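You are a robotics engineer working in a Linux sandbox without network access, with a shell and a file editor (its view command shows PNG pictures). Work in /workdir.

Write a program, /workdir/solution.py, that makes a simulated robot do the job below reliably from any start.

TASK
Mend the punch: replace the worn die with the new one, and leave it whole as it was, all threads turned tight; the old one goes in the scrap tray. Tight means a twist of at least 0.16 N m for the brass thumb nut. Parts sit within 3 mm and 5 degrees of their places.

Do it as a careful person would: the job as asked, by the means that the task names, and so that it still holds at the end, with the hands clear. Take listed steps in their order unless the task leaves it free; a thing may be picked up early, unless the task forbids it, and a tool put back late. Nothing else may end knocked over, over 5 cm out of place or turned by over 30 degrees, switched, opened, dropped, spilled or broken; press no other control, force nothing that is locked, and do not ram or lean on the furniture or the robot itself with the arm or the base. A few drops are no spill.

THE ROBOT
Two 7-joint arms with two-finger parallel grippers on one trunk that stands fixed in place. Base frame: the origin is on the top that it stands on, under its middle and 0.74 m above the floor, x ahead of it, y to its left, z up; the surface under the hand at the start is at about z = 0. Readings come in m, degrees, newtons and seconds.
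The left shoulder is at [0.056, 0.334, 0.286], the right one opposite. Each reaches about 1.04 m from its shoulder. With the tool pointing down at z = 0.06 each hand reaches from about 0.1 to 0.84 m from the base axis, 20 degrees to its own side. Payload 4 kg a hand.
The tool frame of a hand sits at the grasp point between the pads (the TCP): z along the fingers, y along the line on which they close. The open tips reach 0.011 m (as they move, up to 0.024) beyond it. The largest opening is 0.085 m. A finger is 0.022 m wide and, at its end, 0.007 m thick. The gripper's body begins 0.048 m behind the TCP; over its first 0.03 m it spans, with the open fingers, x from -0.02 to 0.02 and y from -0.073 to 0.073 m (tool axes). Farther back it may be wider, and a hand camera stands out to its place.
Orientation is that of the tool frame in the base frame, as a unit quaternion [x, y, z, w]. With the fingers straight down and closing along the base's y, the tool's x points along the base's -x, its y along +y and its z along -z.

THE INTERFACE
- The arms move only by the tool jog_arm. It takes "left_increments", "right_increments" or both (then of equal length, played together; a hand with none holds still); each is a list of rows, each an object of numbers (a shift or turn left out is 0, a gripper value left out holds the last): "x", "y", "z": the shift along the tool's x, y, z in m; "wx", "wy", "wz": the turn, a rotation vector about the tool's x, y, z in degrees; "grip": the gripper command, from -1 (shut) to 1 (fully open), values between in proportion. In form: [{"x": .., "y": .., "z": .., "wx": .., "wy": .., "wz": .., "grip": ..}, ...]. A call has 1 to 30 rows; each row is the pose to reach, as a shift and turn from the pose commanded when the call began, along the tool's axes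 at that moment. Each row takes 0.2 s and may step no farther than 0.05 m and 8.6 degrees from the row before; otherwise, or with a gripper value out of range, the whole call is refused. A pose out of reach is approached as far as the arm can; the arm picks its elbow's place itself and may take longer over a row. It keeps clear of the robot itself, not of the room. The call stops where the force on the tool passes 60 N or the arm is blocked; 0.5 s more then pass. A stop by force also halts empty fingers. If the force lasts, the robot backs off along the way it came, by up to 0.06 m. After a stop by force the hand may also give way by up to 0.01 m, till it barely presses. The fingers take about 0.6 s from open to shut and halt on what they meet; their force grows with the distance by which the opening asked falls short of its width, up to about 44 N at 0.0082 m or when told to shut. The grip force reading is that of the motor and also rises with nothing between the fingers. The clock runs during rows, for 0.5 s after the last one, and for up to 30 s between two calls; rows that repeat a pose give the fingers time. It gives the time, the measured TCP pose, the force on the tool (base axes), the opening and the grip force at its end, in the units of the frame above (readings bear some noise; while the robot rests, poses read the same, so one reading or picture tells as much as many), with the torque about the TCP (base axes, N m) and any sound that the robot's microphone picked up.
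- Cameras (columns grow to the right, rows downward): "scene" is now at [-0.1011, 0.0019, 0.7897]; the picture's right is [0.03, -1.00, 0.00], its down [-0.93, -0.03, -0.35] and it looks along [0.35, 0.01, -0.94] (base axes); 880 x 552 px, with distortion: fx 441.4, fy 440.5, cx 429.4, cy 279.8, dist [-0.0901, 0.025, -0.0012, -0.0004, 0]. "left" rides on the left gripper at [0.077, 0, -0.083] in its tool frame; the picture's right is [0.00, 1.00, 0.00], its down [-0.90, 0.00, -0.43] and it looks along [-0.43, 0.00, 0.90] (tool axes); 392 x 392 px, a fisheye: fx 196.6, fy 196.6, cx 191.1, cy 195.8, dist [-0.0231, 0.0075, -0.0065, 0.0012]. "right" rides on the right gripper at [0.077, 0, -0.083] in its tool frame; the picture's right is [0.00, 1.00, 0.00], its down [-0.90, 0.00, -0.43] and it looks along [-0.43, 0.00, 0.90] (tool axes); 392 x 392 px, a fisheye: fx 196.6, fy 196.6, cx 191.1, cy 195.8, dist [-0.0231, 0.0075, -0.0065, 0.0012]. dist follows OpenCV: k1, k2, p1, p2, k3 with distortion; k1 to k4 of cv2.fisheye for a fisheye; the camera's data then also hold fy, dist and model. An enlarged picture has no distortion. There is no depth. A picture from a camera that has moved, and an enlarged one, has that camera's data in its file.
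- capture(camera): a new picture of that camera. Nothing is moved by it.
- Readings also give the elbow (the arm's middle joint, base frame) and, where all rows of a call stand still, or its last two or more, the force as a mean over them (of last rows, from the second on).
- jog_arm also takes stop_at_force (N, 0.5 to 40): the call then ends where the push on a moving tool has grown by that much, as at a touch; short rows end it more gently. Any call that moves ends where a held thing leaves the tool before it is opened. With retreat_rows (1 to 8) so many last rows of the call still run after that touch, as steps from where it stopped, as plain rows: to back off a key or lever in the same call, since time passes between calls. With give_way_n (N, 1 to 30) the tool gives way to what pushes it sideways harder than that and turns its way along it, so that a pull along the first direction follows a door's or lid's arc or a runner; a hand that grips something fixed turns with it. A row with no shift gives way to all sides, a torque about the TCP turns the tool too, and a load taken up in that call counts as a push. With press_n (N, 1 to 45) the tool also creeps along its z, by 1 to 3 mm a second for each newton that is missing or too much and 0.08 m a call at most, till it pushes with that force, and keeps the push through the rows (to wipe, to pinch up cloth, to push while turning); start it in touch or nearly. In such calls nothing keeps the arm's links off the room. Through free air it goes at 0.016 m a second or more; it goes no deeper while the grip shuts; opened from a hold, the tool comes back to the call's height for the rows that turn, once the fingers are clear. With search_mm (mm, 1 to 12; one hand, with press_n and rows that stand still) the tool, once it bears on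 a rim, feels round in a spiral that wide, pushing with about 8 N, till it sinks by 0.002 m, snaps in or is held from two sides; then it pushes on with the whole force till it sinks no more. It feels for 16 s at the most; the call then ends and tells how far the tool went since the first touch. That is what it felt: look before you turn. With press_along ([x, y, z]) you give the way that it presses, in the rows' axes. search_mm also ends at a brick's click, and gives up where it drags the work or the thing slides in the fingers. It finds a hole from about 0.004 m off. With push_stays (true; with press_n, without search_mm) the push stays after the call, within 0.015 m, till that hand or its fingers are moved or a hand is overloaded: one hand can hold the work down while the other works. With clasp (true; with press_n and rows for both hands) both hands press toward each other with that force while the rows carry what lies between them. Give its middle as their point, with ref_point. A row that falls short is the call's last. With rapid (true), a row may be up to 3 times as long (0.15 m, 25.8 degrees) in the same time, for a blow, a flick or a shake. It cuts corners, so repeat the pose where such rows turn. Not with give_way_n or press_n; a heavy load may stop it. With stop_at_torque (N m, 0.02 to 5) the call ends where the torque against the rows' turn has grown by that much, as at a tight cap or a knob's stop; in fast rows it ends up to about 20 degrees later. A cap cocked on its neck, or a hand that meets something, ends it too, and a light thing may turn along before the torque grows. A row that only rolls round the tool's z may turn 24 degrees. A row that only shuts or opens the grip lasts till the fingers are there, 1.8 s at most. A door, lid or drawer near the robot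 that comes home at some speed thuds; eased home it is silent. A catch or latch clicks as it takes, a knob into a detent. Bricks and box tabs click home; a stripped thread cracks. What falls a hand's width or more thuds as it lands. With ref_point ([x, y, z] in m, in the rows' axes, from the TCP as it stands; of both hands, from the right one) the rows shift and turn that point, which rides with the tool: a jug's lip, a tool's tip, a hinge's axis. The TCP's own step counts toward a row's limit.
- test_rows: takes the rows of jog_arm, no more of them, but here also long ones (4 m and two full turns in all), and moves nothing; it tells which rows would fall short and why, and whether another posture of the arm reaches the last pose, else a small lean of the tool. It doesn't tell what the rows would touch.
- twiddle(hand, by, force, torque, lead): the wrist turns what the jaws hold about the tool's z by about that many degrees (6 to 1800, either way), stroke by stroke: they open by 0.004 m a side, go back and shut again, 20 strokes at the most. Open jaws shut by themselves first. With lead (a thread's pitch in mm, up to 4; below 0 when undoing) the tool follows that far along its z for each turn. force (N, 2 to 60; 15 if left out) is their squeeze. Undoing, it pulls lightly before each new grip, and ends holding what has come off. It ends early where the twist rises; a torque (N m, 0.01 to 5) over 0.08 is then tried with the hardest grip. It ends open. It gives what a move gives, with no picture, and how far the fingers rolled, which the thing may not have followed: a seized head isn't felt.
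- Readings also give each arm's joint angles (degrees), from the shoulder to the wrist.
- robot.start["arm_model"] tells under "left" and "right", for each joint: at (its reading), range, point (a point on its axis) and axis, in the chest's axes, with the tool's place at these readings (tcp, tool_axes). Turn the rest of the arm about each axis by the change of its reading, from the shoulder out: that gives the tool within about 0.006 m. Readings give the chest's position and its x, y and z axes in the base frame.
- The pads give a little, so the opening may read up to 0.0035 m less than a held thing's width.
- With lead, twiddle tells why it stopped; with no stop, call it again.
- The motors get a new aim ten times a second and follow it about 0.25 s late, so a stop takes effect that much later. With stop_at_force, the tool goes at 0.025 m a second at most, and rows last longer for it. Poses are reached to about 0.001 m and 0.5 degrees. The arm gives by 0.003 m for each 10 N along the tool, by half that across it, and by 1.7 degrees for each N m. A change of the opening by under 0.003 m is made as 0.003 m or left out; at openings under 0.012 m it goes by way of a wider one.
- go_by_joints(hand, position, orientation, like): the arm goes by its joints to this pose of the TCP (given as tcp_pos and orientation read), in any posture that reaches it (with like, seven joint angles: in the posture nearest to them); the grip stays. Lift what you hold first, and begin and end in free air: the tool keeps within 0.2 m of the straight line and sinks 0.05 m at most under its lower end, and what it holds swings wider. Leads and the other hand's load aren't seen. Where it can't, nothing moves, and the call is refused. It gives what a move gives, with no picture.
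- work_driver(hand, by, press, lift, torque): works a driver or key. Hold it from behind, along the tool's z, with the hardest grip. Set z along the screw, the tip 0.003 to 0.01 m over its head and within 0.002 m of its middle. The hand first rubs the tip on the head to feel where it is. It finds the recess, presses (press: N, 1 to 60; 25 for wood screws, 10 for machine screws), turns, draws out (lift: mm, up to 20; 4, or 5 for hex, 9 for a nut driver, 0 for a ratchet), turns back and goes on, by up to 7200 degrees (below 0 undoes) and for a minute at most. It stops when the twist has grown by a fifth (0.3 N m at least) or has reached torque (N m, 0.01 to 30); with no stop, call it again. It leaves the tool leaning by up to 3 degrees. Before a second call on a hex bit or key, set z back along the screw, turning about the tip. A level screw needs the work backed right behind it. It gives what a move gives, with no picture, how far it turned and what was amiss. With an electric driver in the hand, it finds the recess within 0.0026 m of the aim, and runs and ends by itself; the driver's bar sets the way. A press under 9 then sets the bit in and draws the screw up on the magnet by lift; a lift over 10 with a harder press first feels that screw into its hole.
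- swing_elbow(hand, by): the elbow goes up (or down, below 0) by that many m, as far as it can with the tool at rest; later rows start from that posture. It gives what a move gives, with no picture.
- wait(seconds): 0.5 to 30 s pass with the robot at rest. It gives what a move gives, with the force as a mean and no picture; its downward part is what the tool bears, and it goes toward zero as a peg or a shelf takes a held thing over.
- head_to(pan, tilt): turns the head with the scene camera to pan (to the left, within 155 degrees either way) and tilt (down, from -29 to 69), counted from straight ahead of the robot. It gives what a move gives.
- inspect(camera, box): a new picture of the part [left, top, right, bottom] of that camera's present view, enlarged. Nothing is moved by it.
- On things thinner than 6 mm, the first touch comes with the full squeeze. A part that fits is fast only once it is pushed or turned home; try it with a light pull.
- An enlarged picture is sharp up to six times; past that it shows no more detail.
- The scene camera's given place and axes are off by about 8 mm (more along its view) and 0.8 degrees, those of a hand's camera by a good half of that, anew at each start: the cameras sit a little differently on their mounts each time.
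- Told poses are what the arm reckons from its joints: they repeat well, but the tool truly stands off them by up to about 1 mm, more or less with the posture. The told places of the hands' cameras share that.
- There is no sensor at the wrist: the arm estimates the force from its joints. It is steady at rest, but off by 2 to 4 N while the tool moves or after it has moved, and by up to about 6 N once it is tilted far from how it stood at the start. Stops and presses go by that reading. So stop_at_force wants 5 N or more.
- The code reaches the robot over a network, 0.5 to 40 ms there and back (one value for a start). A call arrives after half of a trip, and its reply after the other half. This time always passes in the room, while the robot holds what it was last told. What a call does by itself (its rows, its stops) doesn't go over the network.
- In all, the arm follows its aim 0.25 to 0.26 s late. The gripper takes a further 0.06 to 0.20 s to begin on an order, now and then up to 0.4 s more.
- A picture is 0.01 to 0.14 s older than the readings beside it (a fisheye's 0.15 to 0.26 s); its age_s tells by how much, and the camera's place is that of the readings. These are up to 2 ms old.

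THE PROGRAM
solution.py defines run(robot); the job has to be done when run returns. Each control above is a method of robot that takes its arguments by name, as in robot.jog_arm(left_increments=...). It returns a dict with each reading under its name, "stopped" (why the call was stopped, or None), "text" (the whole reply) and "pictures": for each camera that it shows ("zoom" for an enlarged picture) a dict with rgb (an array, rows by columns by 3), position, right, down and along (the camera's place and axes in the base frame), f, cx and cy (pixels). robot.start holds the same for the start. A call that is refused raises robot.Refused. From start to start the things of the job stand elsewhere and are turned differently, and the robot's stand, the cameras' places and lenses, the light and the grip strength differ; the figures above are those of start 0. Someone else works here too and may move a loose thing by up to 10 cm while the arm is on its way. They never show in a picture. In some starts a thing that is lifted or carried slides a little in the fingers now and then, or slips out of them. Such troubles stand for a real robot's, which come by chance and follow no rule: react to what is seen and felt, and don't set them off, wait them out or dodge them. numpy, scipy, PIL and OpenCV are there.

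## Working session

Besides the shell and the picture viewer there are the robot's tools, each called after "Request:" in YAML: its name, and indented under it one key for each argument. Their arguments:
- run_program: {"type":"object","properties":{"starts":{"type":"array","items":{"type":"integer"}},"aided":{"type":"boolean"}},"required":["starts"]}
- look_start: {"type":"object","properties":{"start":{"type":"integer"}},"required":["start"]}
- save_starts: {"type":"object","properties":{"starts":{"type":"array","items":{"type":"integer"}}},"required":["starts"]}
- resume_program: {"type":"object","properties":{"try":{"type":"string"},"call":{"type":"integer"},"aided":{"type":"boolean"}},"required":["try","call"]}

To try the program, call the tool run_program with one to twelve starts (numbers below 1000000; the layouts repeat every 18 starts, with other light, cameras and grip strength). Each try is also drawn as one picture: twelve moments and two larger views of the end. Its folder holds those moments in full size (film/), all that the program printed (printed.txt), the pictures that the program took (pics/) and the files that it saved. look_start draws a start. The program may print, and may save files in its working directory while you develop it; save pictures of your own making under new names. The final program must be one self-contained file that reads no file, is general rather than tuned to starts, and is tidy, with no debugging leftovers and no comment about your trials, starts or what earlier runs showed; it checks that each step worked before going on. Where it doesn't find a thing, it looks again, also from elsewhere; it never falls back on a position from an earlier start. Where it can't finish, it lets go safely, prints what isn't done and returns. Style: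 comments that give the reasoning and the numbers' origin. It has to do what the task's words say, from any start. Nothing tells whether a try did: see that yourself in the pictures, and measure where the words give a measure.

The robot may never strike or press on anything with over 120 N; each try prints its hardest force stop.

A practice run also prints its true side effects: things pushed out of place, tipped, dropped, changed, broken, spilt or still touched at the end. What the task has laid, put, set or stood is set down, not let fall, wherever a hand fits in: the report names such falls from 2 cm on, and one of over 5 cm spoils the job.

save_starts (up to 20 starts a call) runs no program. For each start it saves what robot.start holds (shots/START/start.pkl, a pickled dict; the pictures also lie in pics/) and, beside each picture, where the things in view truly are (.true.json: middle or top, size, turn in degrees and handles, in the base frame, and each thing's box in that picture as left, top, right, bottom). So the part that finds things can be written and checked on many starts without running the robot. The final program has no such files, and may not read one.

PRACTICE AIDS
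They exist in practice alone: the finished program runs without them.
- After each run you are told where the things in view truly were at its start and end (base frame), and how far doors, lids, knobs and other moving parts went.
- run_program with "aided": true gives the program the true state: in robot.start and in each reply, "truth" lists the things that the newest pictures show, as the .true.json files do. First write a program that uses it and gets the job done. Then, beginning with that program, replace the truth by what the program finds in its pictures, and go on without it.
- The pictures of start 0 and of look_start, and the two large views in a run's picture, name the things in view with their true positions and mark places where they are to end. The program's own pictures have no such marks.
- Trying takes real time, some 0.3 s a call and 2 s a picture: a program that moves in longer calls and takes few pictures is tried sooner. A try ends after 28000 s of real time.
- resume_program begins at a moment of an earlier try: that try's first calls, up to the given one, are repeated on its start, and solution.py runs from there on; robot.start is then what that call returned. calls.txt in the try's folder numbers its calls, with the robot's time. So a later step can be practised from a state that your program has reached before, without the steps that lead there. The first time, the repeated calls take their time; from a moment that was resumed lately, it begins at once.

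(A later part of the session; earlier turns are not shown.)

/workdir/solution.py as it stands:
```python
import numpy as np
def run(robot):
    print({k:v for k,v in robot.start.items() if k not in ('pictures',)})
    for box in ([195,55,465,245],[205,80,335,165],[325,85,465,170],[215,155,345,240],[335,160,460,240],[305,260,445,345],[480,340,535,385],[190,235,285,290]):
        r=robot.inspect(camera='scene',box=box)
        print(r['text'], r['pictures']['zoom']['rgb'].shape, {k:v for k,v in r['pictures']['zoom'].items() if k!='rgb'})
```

View /tmp/m0.png

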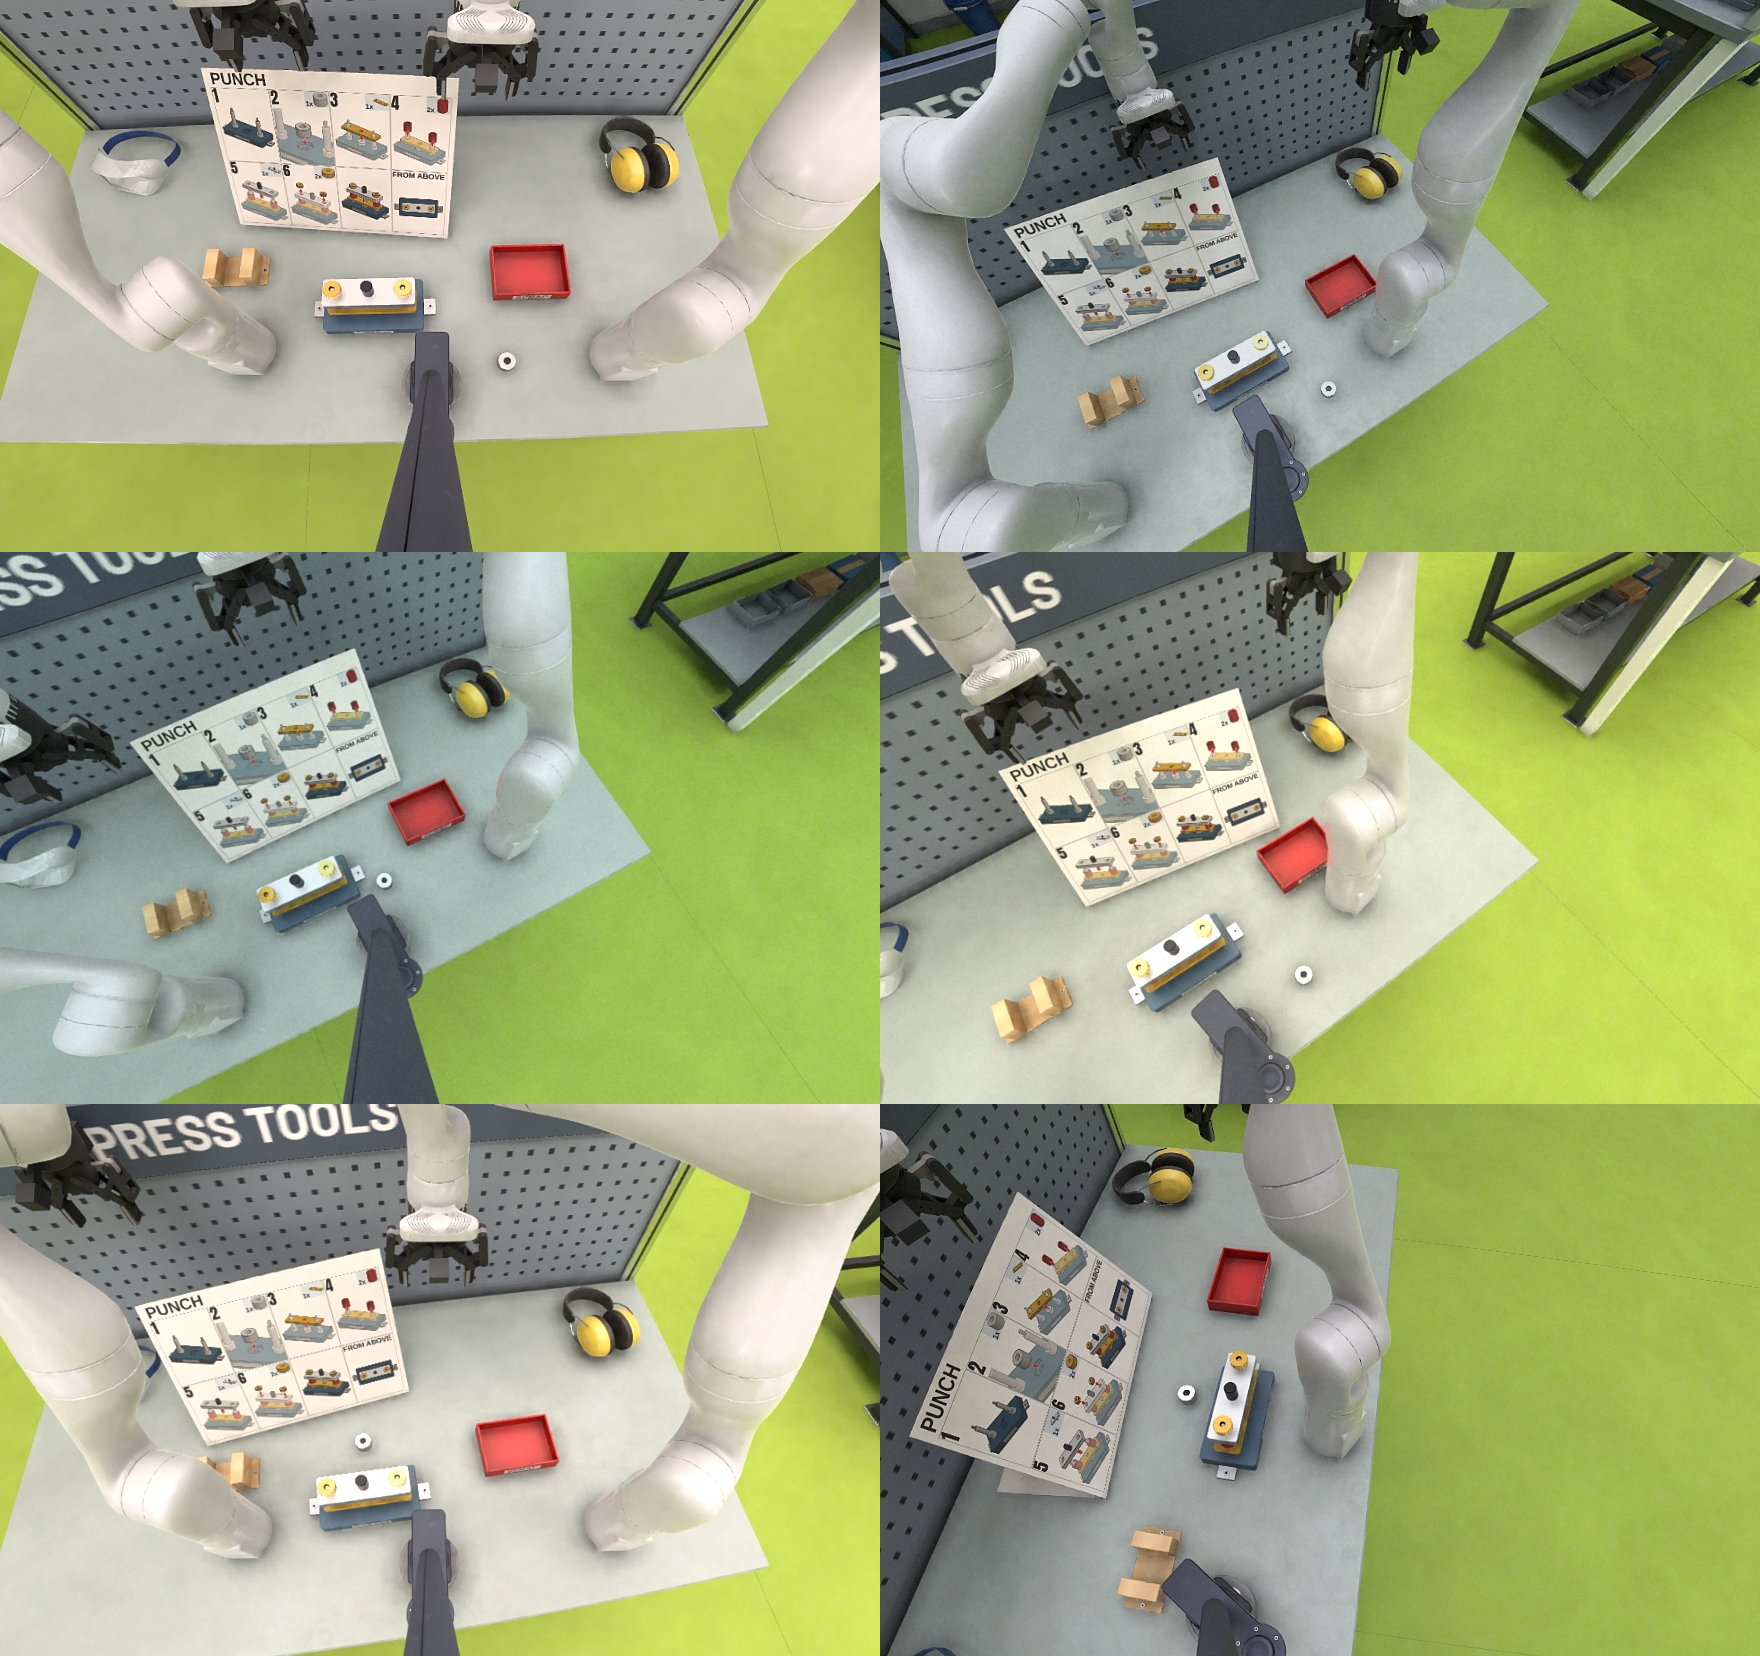

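View /tmp/m1.png

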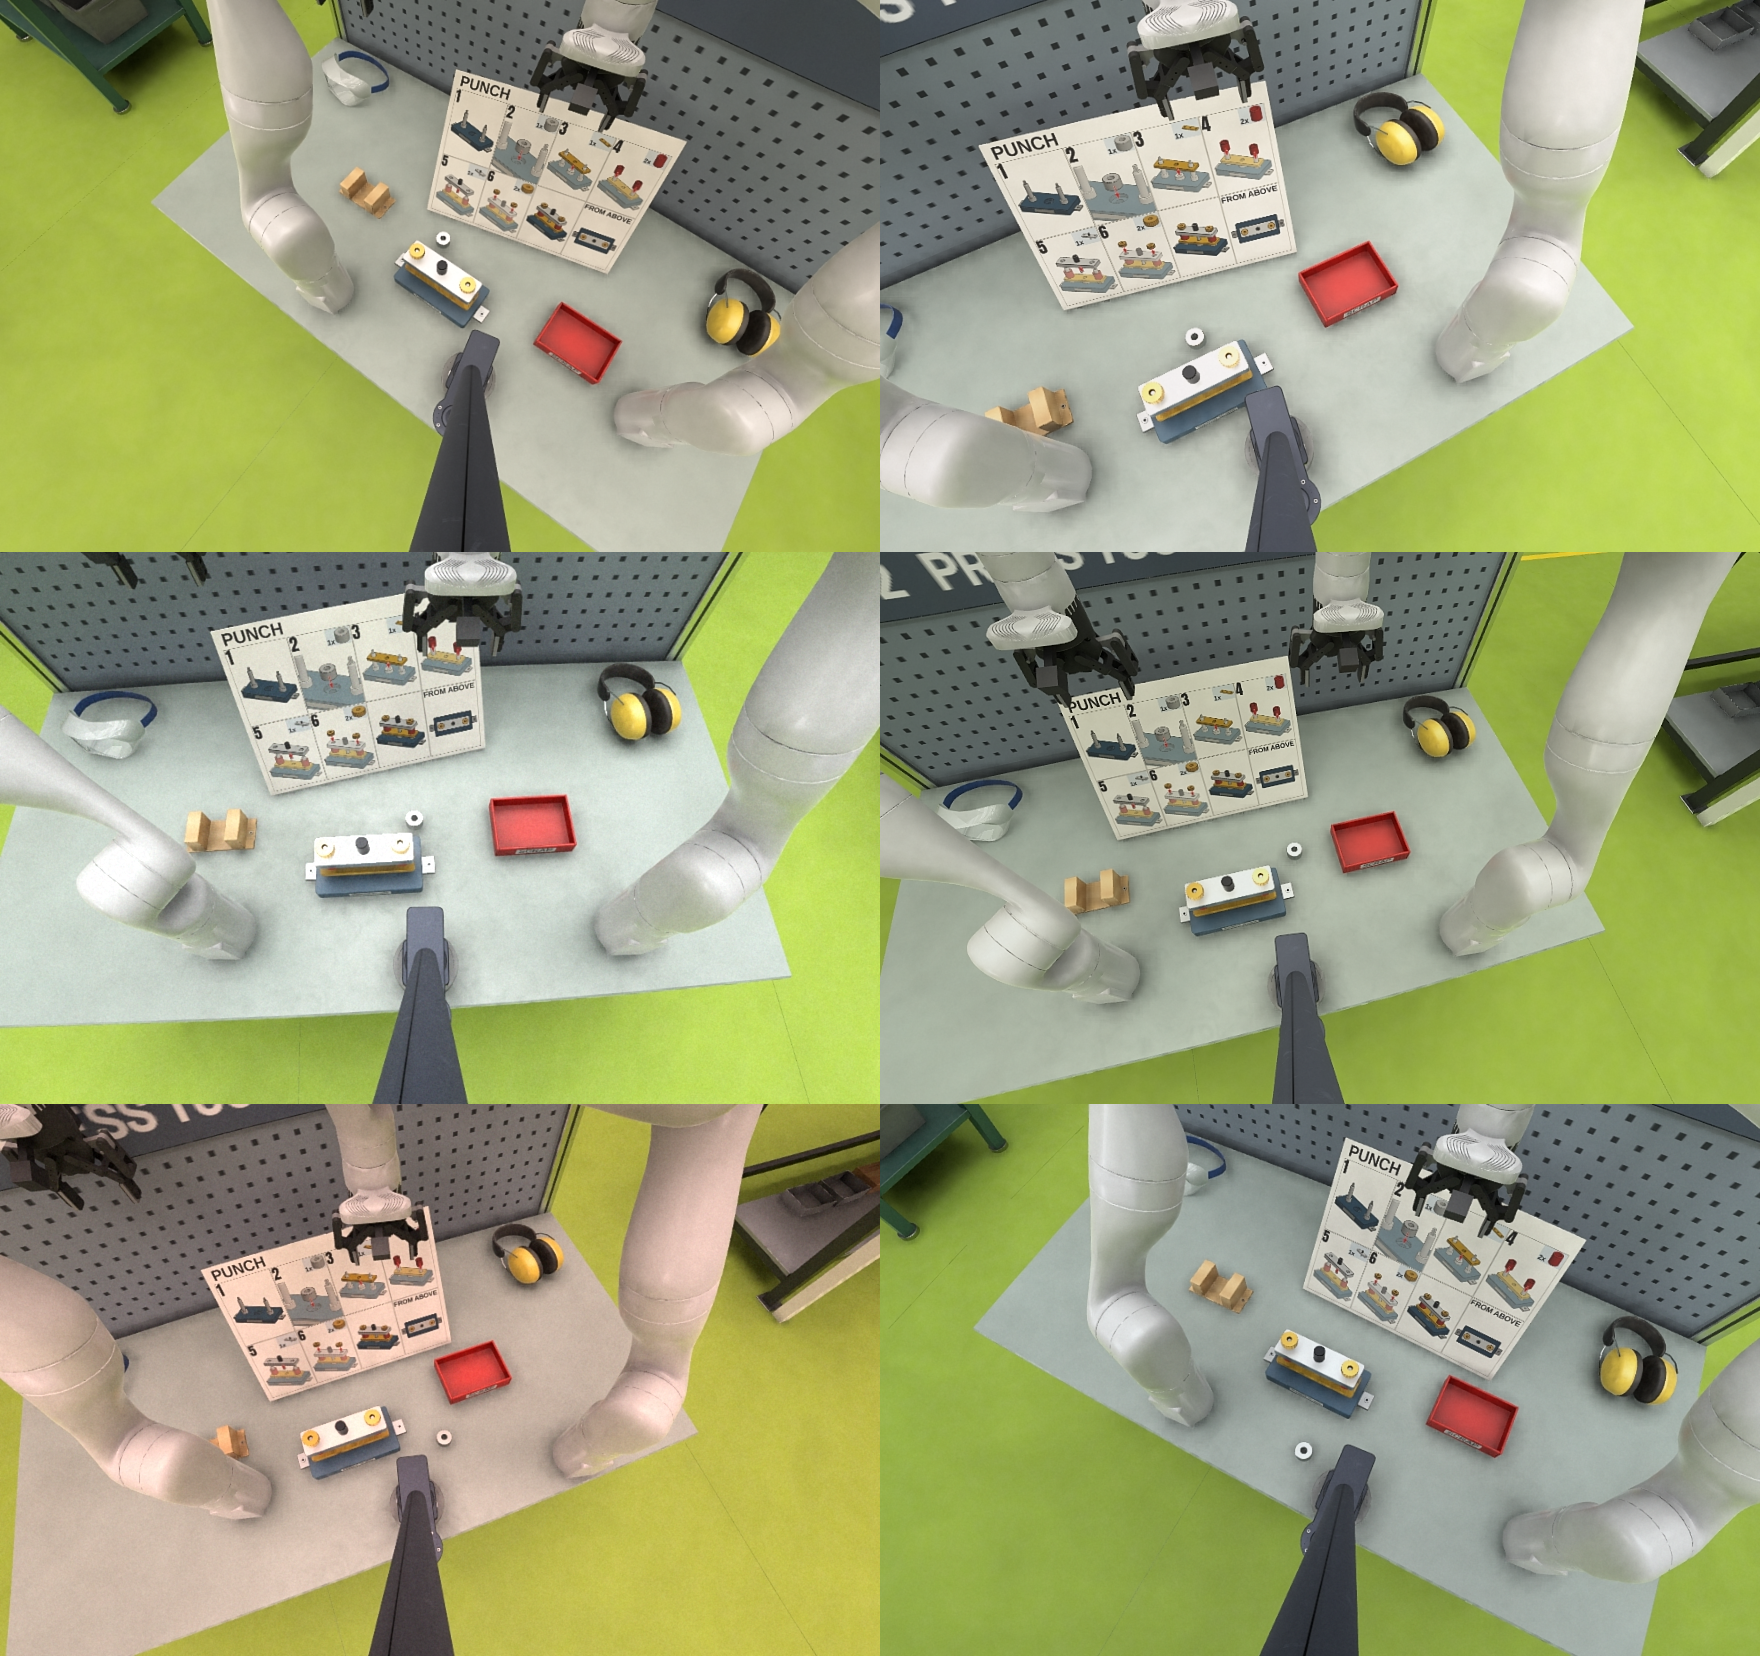

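View /tmp/m2.png

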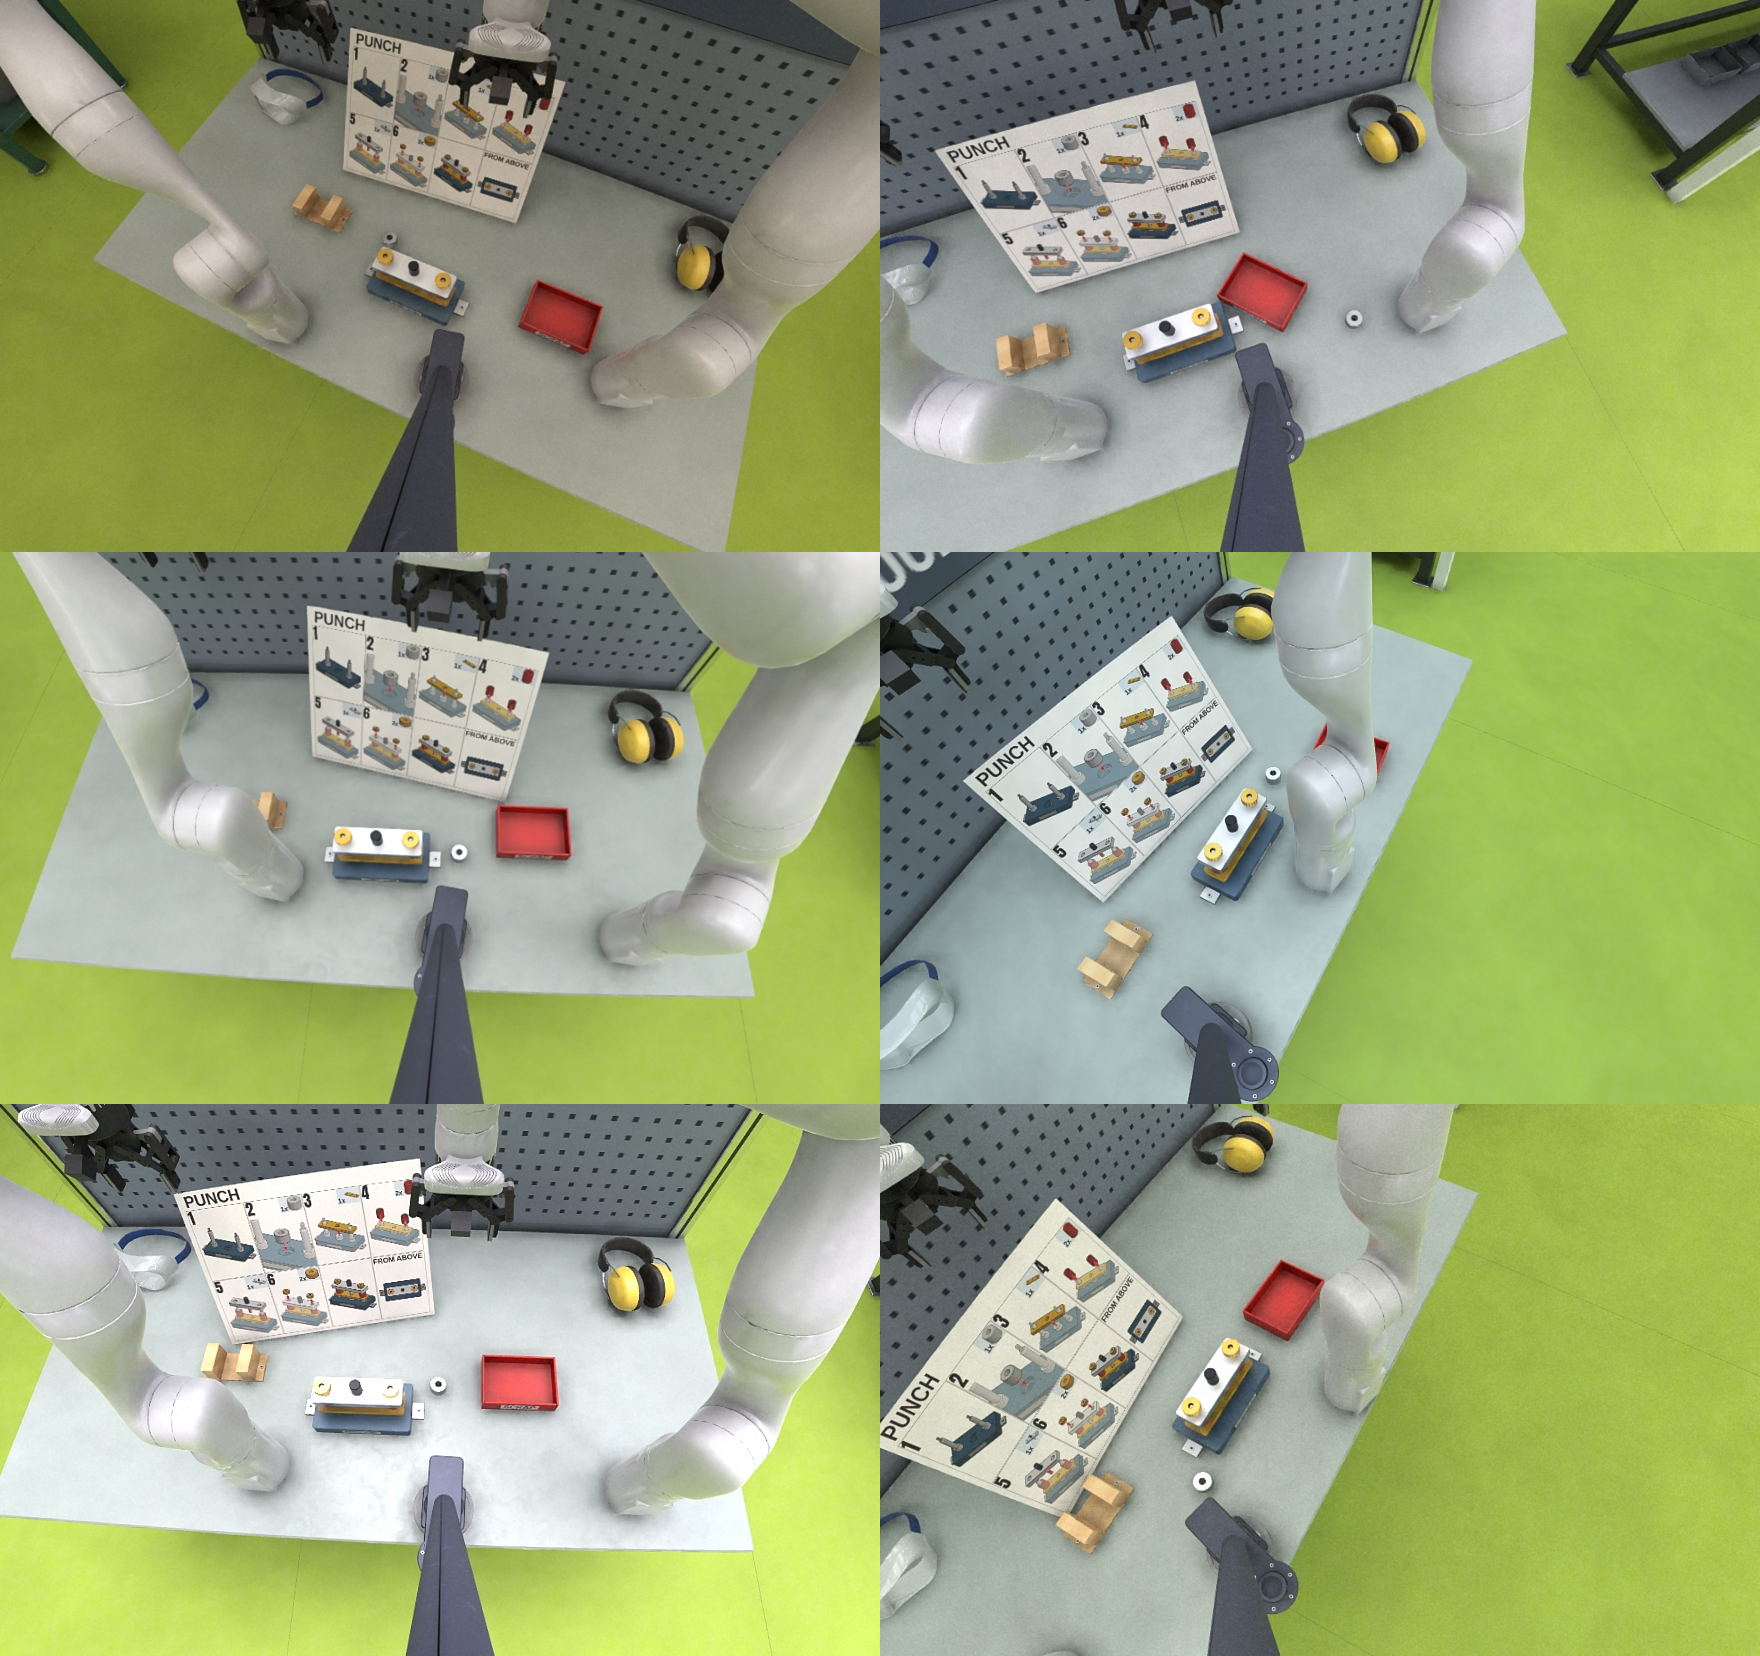

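```bash
mkdir -p /workdir/dev && cd /workdir; cat > dev/base0.py <<'EOF'
import numpy as np, time
from scipy.spatial.transform import Rotation as Rot
def down(yaw):
    """tool pointing down; yaw = heading (deg) of tool x (camera side) in base"""
    c,s=np.cos(np.radians(yaw)),np.sin(np.radians(yaw))
    return np.array([[c,s,0],[s,-c,0],[0,0,-1.]])
class Arm:
    def __init__(s,robot,hand):
        s.robot=robot;s.hand=hand;s.r=robot.start
    def g(s,k): return s.r[s.hand+'_'+k]
    @property
    def p(s): return np.array(s.g('tcp_pos'))
    @property
    def R(s): return Rot.from_quat(s.g('orientation')).as_matrix()
    def rows(s,p,R=None,step=0.04,astep=8,grip=None):
        R0=s.R
        if R is None: R=R0
        d=R0.T@(np.array(p)-s.p); w=Rot.from_matrix(R0.T@R).as_rotvec(degrees=True)
        n=int(max(1,np.ceil(np.linalg.norm(d)/step),np.ceil(np.linalg.norm(w)/astep)))
        out=[]
        for i in range(1,n+1):
            f=i/n
            r=dict(zip(('x','y','z','wx','wy','wz'),map(float,np.r_[d*f,w*f])))
            if grip is not None: r['grip']=grip
            out.append(r)
        return out
    def jog(s,rows,**k):
        s.r=s.robot.jog_arm(**{s.hand+'_increments':rows},**k); return s.r
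    def move(s,p,R=None,step=0.04,astep=8,grip=None,**k):
        rows=s.rows(p,R,step,astep,grip)
        while len(rows)>30:
            s.jog(rows[:30],**k); rows=s.rows(p,R,step,astep,grip)
        return s.jog(rows,**k)
    def test(s,p,R):
        return s.robot.test_rows(**{s.hand+'_increments':s.rows(p,R,5,400)})
    def show(s,tag=''):
        t=[l for l in s.r['text'].split('\n') if not l.startswith(('left_','right_','chest','head','time_s'))]
        print(tag,'t',s.r['time_s'],'p',s.g('tcp_pos'),'q',s.g('orientation'),'F',s.g('force'),'T',s.g('torque'),'w',s.g('gripper_width'),s.g('gripper_force'),'J',s.g('joint angles'),'stop',s.r['stopped'],t,list(s.r.get('pictures',{})))
EOF
cat dev/base0.py > solution.py; cat >> solution.py <<'EOF'
def run(robot):
    a=Arm(robot,'right')
    for p,y in (((0.143,0.107,0.15),180),((0.143,0.107,0.05),90),((0.143,0.107,0.05),-90),((0.143,0.107,0.15),0),((0.045,-0.131,0.02),180),((0.045,-0.131,0.02),0),((0.2,0.36,0.08),-90),((0.08,0.0,0.02),0),((0.0,0.0,0.02),0)):
        t=time.time();r=a.test(p,down(y)); print(p,y,r['text'],list(r),time.time()-t)
    t=time.time()
    a.move((0.25,0.0,0.32),down(180)); a.show(); print(time.time()-t)
    a.move((0.20,0.107,0.2),down(180)); a.show()
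    robot.capture(camera='right')
    a.move((0.20,0.107,0.2),down(90)); a.show()
    a.move((0.16,0.107,0.17),down(2)); a.show()
    robot.capture(camera='right')
    robot.capture(camera='scene')
    t=time.time()
    r=robot.inspect(camera='right',box=[60,40,330,310]); print(r['text'],time.time()-t, r['pictures']['zoom']['rgb'].shape,{k:v for k,v in r['pictures']['zoom'].items() if k!='rgb'})
    a.move((0.2,0.0,0.3),down(0)@Rot.from_euler('y',-45,degrees=True).as_matrix()); a.show()
    robot.capture(camera='right')
EOF
```

```text
(no output)
```

Request:
run_program:
  starts: [0]
  aided: true

```text
start 0: the program ran to its end; ended at 11 s after 19 calls; force stops 0; side effects: none; picture: runs/003_start0/film.png
truly, at the start (base frame, m): new die middle [0.045, -0.131, 0.01], turned -87.0 degrees; yellow stripper plate middle [0.143, 0.107, 0.042], turned -88.0 degrees; red urethane spring middle [0.141, 0.165, 0.063], turned -88.0 degrees; red urethane spring middle [0.145, 0.049, 0.063], turned -88.0 degrees; punch holder plate middle [0.143, 0.107, 0.082], turned -88.0 degrees; brass thumb nut middle [0.141, 0.165, 0.104], turned -88.0 degrees; brass thumb nut middle [0.145, 0.049, 0.104], turned -88.0 degrees; scrap tray top [0.214, -0.18, 0.005], turned -88.0 degrees; leaflet middle [0.397, 0.177, 0.133], turned -94.0 degrees; red scrap tray middle [0.214, -0.18, 0.016], turned -88.0 degrees
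truly, at the end (base frame, m): new die middle [0.045, -0.131, 0.01], turned -87.0 degrees; yellow stripper plate middle [0.143, 0.107, 0.042], turned -88.0 degrees; red urethane spring middle [0.141, 0.165, 0.063], turned -88.0 degrees; red urethane spring middle [0.145, 0.049, 0.063], turned -88.0 degrees; punch holder plate middle [0.143, 0.107, 0.082], turned -88.0 degrees; brass thumb nut middle [0.141, 0.165, 0.104], turned -88.0 degrees; brass thumb nut middle [0.145, 0.049, 0.104], turned -88.0 degrees; scrap tray top [0.214, -0.18, 0.005], turned -88.0 degrees; leaflet middle [0.397, 0.177, 0.133], turned -94.0 degrees; red scrap tray middle [0.214, -0.18, 0.016], turned -88.0 degrees
shoulder); short by 0.071 m and 29.0 degrees; no clear posture reaches the last pose from here; it does with the tool turned by [-11.0, -11.0, 0.0] degrees about the base axes) ['stopped', 'text', 'right hand would fall short', 'truth', 'pictures'] 0.4947817325592041
(0.2, 0.36, 0.08) -90 right hand would fall short: row 1 (row 1: the arm would meet the other arm; short by 0.219 m and 39.0 degrees; another posture of the arm reaches the last pose) ['stopped', 'text', 'right hand would fall short', 'truth', 'pictures'] 0.4000117778778076
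(0.08, 0.0, 0.02) 0 every row is in reach ['stopped', 'text', 'every row is in reach', 'truth', 'pictures'] 0.18722009658813477
(0.0, 0.0, 0.02) 0 right hand would fall short: row 1 (row 1: the arm would meet the robot's body; short by 0.069 m and 26.0 degrees; no clear posture reaches the last pose from here) ['stopped', 'text', 'right hand would fall short', 'truth', 'pictures'] 0.6258621215820312
 t 1.7 p [0.2497, -0.0, 0.3202] q [0.0, 1.0, 0.0, 0.001] F [0.1, -0.4, 0.1] T [0.17, 0.04, -0.04] w 0.0852 0.0 J [45.2, 11.1, -18.2, 92.3, 3.6, 77.2, 116.2] stop None ["right joints allow a turn about the tool's z of: [300.0, -60.0]"] []
1.906414270401001
 t 3.4 p [0.1999, 0.1067, 0.1995] q [0.0, 1.0, -0.001, 0.0] F [-1.0, -1.2, 1.3] T [0.2, -0.06, -0.04] w 0.0852 0.0 J [59.9, 27.6, -18.2, 92.8, 9.5, 61.3, 99.3] stop None ["right joints allow a turn about the tool's z of: [320.0, -120.0]"] []
 t 6.4 p [0.2004, 0.107, 0.2003] q [0.708, 0.706, -0.001, -0.001] F [0.3, -0.4, 0.4] T [0.13, -0.02, 0.06] w 0.0852 0.1 J [74.0, 26.1, 3.1, 93.3, -1.8, 60.8, 19.5] stop None ["right joints allow a turn about the tool's z of: [230.0, -210.0]"] []
 t 9.1 p [0.1601, 0.1072, 0.17] q [1.0, 0.016, -0.001, 0.002] F [0.1, -1.4, 1.0] T [0.21, -0.06, 0.12] w 0.0852 0.1 J [93.2, 28.0, 23.7, 98.6, -13.1, 56.3, -62.8] stop None ["right joints allow a turn about the tool's z of: [140.0, -310.0]"] []
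0.82 times; it has an f, cx and cy of its own 0.8334565162658691 (392, 392, 3) {'position': array([0.2373, 0.109 , 0.2538]), 'right': array([ 0.0318, -0.9995,  0.0033]), 'down': array([-0.9015, -0.0274,  0.4318]), 'along': array([-0.4315, -0.0167, -0.902 ]), 'f': 161.7, 'cx': 185.9, 'cy': 242.2, 'age_s': 0.213}
 t 11.0 p [0.1997, -0.0006, 0.299] q [0.925, 0.003, -0.379, -0.005] F [0.5, -0.6, -1.8] T [0.09, 0.17, 0.15] w 0.0852 0.0 J [55.4, 29.0, 20.2, 87.7, -34.2, 103.3, -30.2] stop None ["right joints allow a turn about the tool's z of: [160.0, -310.0]"] []
```

```bash
cd /workdir; d=$(ls -d runs/* | tail -1); cat $d/printed.txt; ls $d/pics; cat $d/calls.txt
```

```text
(0.143, 0.107, 0.15) 180 every row is in reach ['stopped', 'text', 'every row is in reach', 'truth', 'pictures'] 0.22985339164733887
(0.143, 0.107, 0.05) 90 every row is in reach ['stopped', 'text', 'every row is in reach', 'truth', 'pictures'] 0.1201941967010498
(0.143, 0.107, 0.05) -90 every row is in reach ['stopped', 'text', 'every row is in reach', 'truth', 'pictures'] 0.11745405197143555
(0.143, 0.107, 0.15) 0 every row is in reach ['stopped', 'text', 'every row is in reach', 'truth', 'pictures'] 0.13070297241210938
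(0.045, -0.131, 0.02) 180 right hand would fall short: row 1 (row 1: joint 4 at its end (1 is at the shoulder); short by 0.083 m and 0.0 degrees; no clear posture reaches the last pose from here; it does with the tool turned by [-15.0, 0.0, 0.0] degrees about the base axes) ['stopped', 'text', 'right hand would fall short', 'truth', 'pictures'] 0.35272955894470215
(0.045, -0.131, 0.02) 0 right hand would fall short: row 1 (row 1: joint 4 at its end (1 is at the shoulder); short by 0.071 m and 29.0 degrees; no clear posture reaches the last pose from here; it does with the tool turned by [-11.0, -11.0, 0.0] degrees about the base axes) ['stopped', 'text', 'right hand would fall short', 'truth', 'pictures'] 0.4947817325592041
(0.2, 0.36, 0.08) -90 right hand would fall short: row 1 (row 1: the arm would meet the other arm; short by 0.219 m and 39.0 degrees; another posture of the arm reaches the last pose) ['stopped', 'text', 'right hand would fall short', 'truth', 'pictures'] 0.4000117778778076
(0.08, 0.0, 0.02) 0 every row is in reach ['stopped', 'text', 'every row is in reach', 'truth', 'pictures'] 0.18722009658813477
(0.0, 0.0, 0.02) 0 right hand would fall short: row 1 (row 1: the arm would meet the robot's body; short by 0.069 m and 26.0 degrees; no clear posture reaches the last pose from here) ['stopped', 'text', 'right hand would fall short', 'truth', 'pictures'] 0.6258621215820312
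 t 1.7 p [0.2497, -0.0, 0.3202] q [0.0, 1.0, 0.0, 0.001] F [0.1, -0.4, 0.1] T [0.17, 0.04, -0.04] w 0.0852 0.0 J [45.2, 11.1, -18.2, 92.3, 3.6, 77.2, 116.2] stop None ["right joints allow a turn about the tool's z of: [300.0, -60.0]"] []
1.906414270401001
 t 3.4 p [0.1999, 0.1067, 0.1995] q [0.0, 1.0, -0.001, 0.0] F [-1.0, -1.2, 1.3] T [0.2, -0.06, -0.04] w 0.0852 0.0 J [59.9, 27.6, -18.2, 92.8, 9.5, 61.3, 99.3] stop None ["right joints allow a turn about the tool's z of: [320.0, -120.0]"] []
 t 6.4 p [0.2004, 0.107, 0.2003] q [0.708, 0.706, -0.001, -0.001] F [0.3, -0.4, 0.4] T [0.13, -0.02, 0.06] w 0.0852 0.1 J [74.0, 26.1, 3.1, 93.3, -1.8, 60.8, 19.5] stop None ["right joints allow a turn about the tool's z of: [230.0, -210.0]"] []
 t 9.1 p [0.1601, 0.1072, 0.17] q [1.0, 0.016, -0.001, 0.002] F [0.1, -1.4, 1.0] T [0.21, -0.06, 0.12] w 0.0852 0.1 J [93.2, 28.0, 23.7, 98.6, -13.1, 56.3, -62.8] stop None ["right joints allow a turn about the tool's z of: [140.0, -310.0]"] []
0.82 times; it has an f, cx and cy of its own 0.8334565162658691 (392, 392, 3) {'position': array([0.2373, 0.109 , 0.2538]), 'right': array([ 0.0318, -0.9995,  0.0033]), 'down': array([-0.9015, -0.0274,  0.4318]), 'along': array([-0.4315, -0.0167, -0.902 ]), 'f': 161.7, 'cx': 185.9, 'cy': 242.2, 'age_s': 0.213}
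 t 11.0 p [0.1997, -0.0006, 0.299] q [0.925, 0.003, -0.379, -0.005] F [0.5, -0.6, -1.8] T [0.09, 0.17, 0.15] w 0.0852 0.0 J [55.4, 29.0, 20.2, 87.7, -34.2, 103.3, -30.2] stop None ["right joints allow a turn about the tool's z of: [160.0, -310.0]"] []
000_left.json
000_left.png
000_right.json
000_right.png
000_scene.json
000_scene.png
012_right.json
012_right.png
016_right.json
016_right.png
017_scene.json
017_scene.png
018_zoom.json
018_zoom.png
020_right.json
020_right.png
1 0.1 s test_rows
2 0.1 s test_rows
3 0.1 s test_rows
4 0.1 s test_rows
5 0.2 s test_rows
6 0.2 s test_rows
7 0.2 s test_rows
8 0.2 s test_rows
9 0.3 s test_rows
10 1.7 s jog_arm
11 3.4 s jog_arm
12 3.5 s capture
13 6.4 s jog_arm
14 9.1 s jog_arm
15 9.1 s capture
16 9.2 s capture
17 9.2 s inspect
18 11.0 s jog_arm
19 11.0 s capture
```

```bash
cd /workdir; cat > dev/mont.py <<'EOF'
#!/usr/bin/env python3
"""mont.py out cols scale files... : labelled montage"""
import sys,os
from PIL import Image,ImageDraw
out,cols,sc=sys.argv[1],int(sys.argv[2]),float(sys.argv[3])
fs=sys.argv[4:]
ims=[Image.open(f).convert('RGB') for f in fs]
ims=[i.resize((int(i.width*sc),int(i.height*sc)),Image.LANCZOS) for i in ims]
rows=[ims[i:i+cols] for i in range(0,len(ims),cols)]
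W=max(sum(i.width for i in r) for r in rows);H=sum(max(i.height for i in r) for r in rows)
m=Image.new('RGB',(W,H));d=ImageDraw.Draw(m);y=0;k=0
for r in rows:
    x=0
    for i in r:
        m.paste(i,(x,y));d.text((x+2,y+2),os.path.basename(fs[k])[:-4],fill=(255,0,255));x+=i.width;k+=1
    y+=max(i.height for i in r)
m.save(out)
EOF
chmod +x dev/mont.py; p=runs/003_start0/pics; dev/mont.py /tmp/m.png 3 1.3 $p/012_right.png $p/016_right.png $p/020_right.png $p/017_scene.png $p/018_zoom.png
```

```text
(no output)
```

View /tmp/m.png

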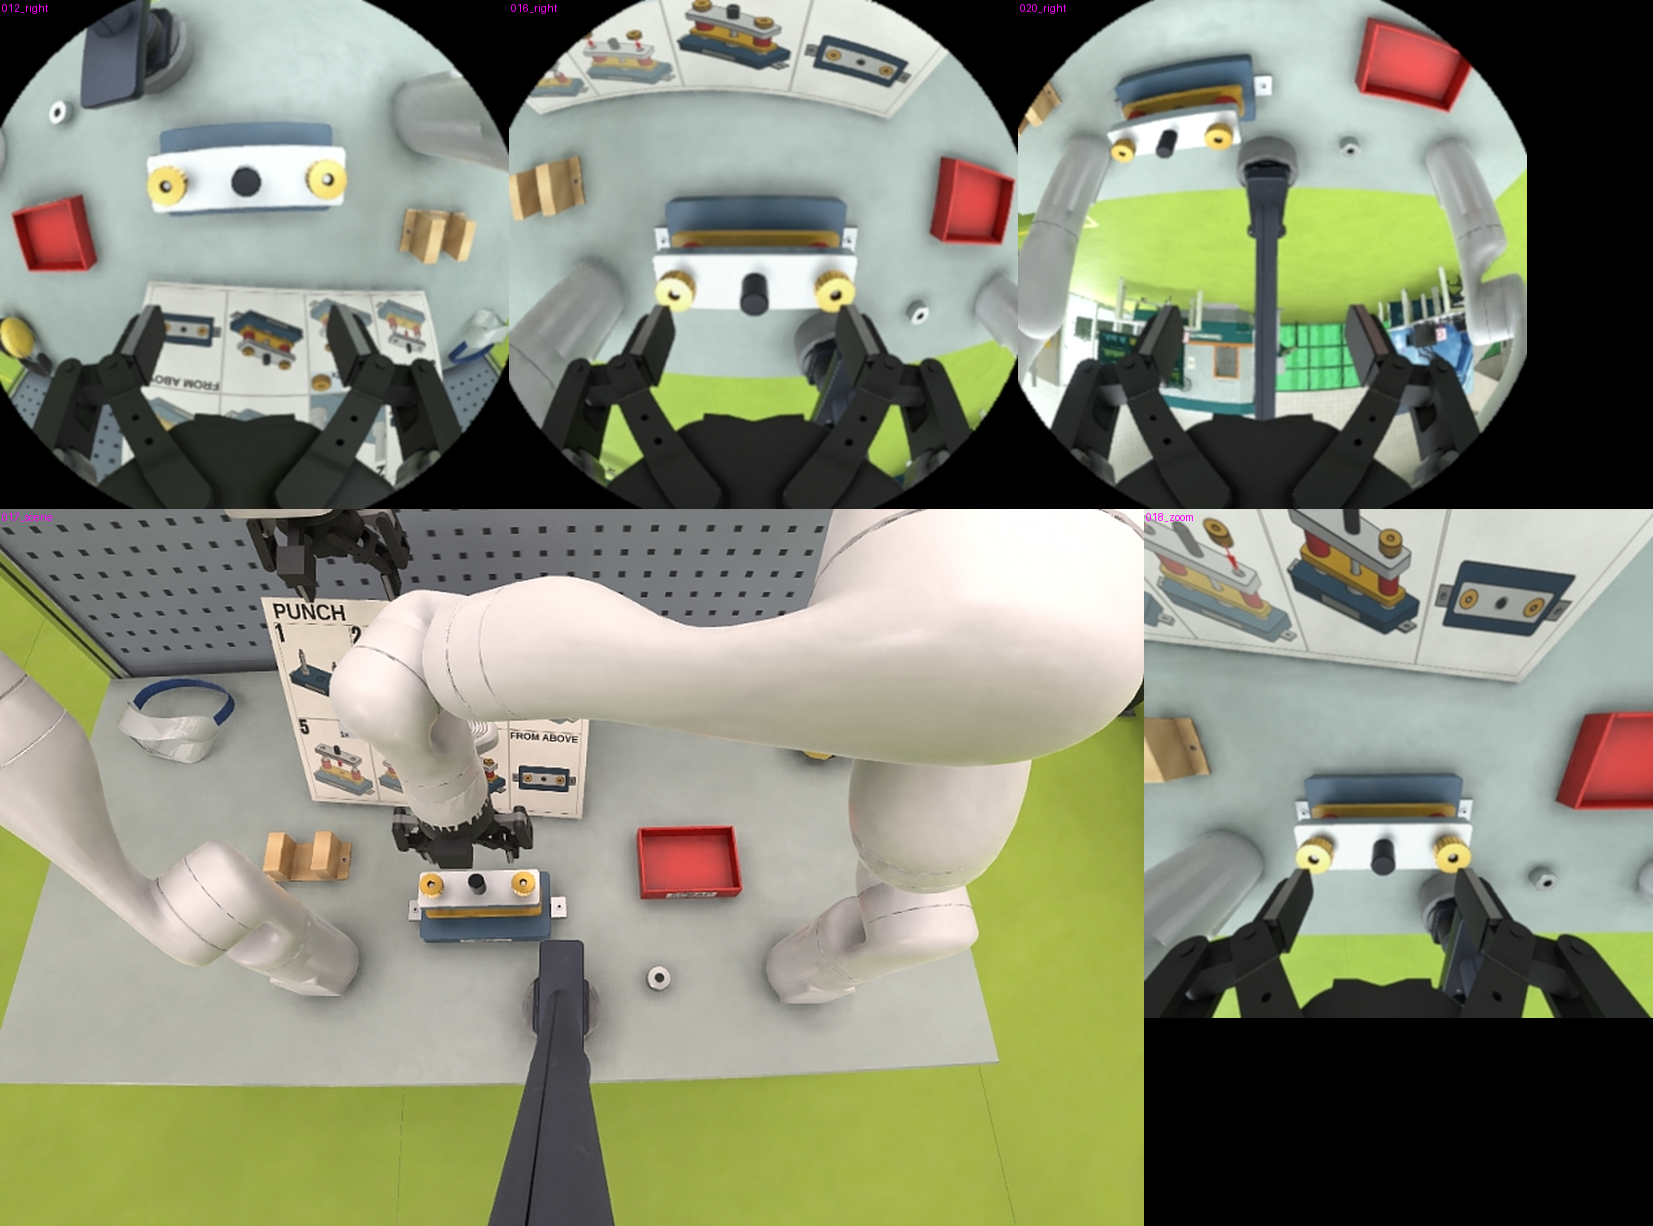

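```bash
cd /workdir; cat >> dev/base0.py <<'EOF'
def things(r,name): return [t for t in r['truth'] if t['name']==name]
def gripcmd(w): return float(np.clip(2*w/0.085-1,-1,1))
def project(cam,P):
    P=np.atleast_2d(np.asarray(P,float))-np.array(cam['position'])
    x,y,z=P@np.array(cam['right']),P@np.array(cam['down']),P@np.array(cam['along'])
    m=cam.get('model');fy=cam.get('fy',cam['f'])
    if m=='fisheye':
        r=np.hypot(x,y)+1e-12;th=np.arctan2(r,z);k=cam['dist']
        td=th*(1+k[0]*th**2+k[1]*th**4+k[2]*th**6+k[3]*th**8);u,v=td*x/r,td*y/r
    else:
        u,v=x/z,y/z
        if m:
            k1,k2,p1,p2,k3=cam['dist'];r2=u*u+v*v;g=1+k1*r2+k2*r2**2+k3*r2**3
            u,v=u*g+2*p1*u*v+p2*(r2+2*u*u),v*g+p1*(r2+2*v*v)+2*p2*u*v
    return np.c_[cam['cx']+cam['f']*u,cam['cy']+fy*v]
def handcam(a):
    c=dict(a.robot.start['pictures'][a.hand]) if 'cam0' not in a.__dict__ else a.cam0
    return c
def zoom(a,P,half):
    c=a.robot.capture(camera=a.hand)['pictures'][a.hand]
    u,v=project(c,P)[0]
    r=a.robot.inspect(camera=a.hand,box=[int(u-half),int(v-half),int(u+half),int(v+half)])
    return r
def tr(r):
    for t in r['truth']: print('   ',t['name'],t.get('centre'),t.get('yaw'),t.get('tilt'),t.get('foot_top_z'))
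EOF
cat dev/base0.py > solution.py; cat >> solution.py <<'EOF'
def run(robot):
    a=Arm(robot,'right'); l=Arm(robot,'left')
    l.move((0.35,0.5,0.38),down(200)); l.show()
    l.move((0.05,0.72,0.35),down(250)); l.show()
    a.move((0.25,0.0,0.32),down(135)); a.show()
    a.move((0.141,0.165,0.17),down(92),grip=gripcmd(0.05)); a.show()
    a.move((0.141,0.165,0.15),down(92)); a.show()
    zoom(a,(0.141,0.165,0.113),50)
    a.move((0.141,0.165,0.122),down(92),step=0.01,stop_at_force=8); a.show()
    zoom(a,(0.141,0.165,0.113),50)
    a.jog([{'grip':-1}]); a.show()
    zoom(a,(0.141,0.165,0.113),50)
    for i in range(6):
        t=time.time()
        a.r=robot.twiddle(hand='right',by=-720,force=30,lead=-1.0); a.show(); print(time.time()-t, [k for k in a.r if not k.startswith(('left','right_'))])
        r=robot.capture(camera='right');print([ (t['centre'],t['yaw']) for t in things(r,'brass thumb nut')])
        if a.g('gripper_force')>5: break
EOF
cat > dev/last.sh <<'EOF'
#!/bin/bash
cd /workdir; ls -d runs/* | sort -V | tail -${1:-1} | head -1
EOF
chmod +x dev/last.sh
```

```text
(no output)
```

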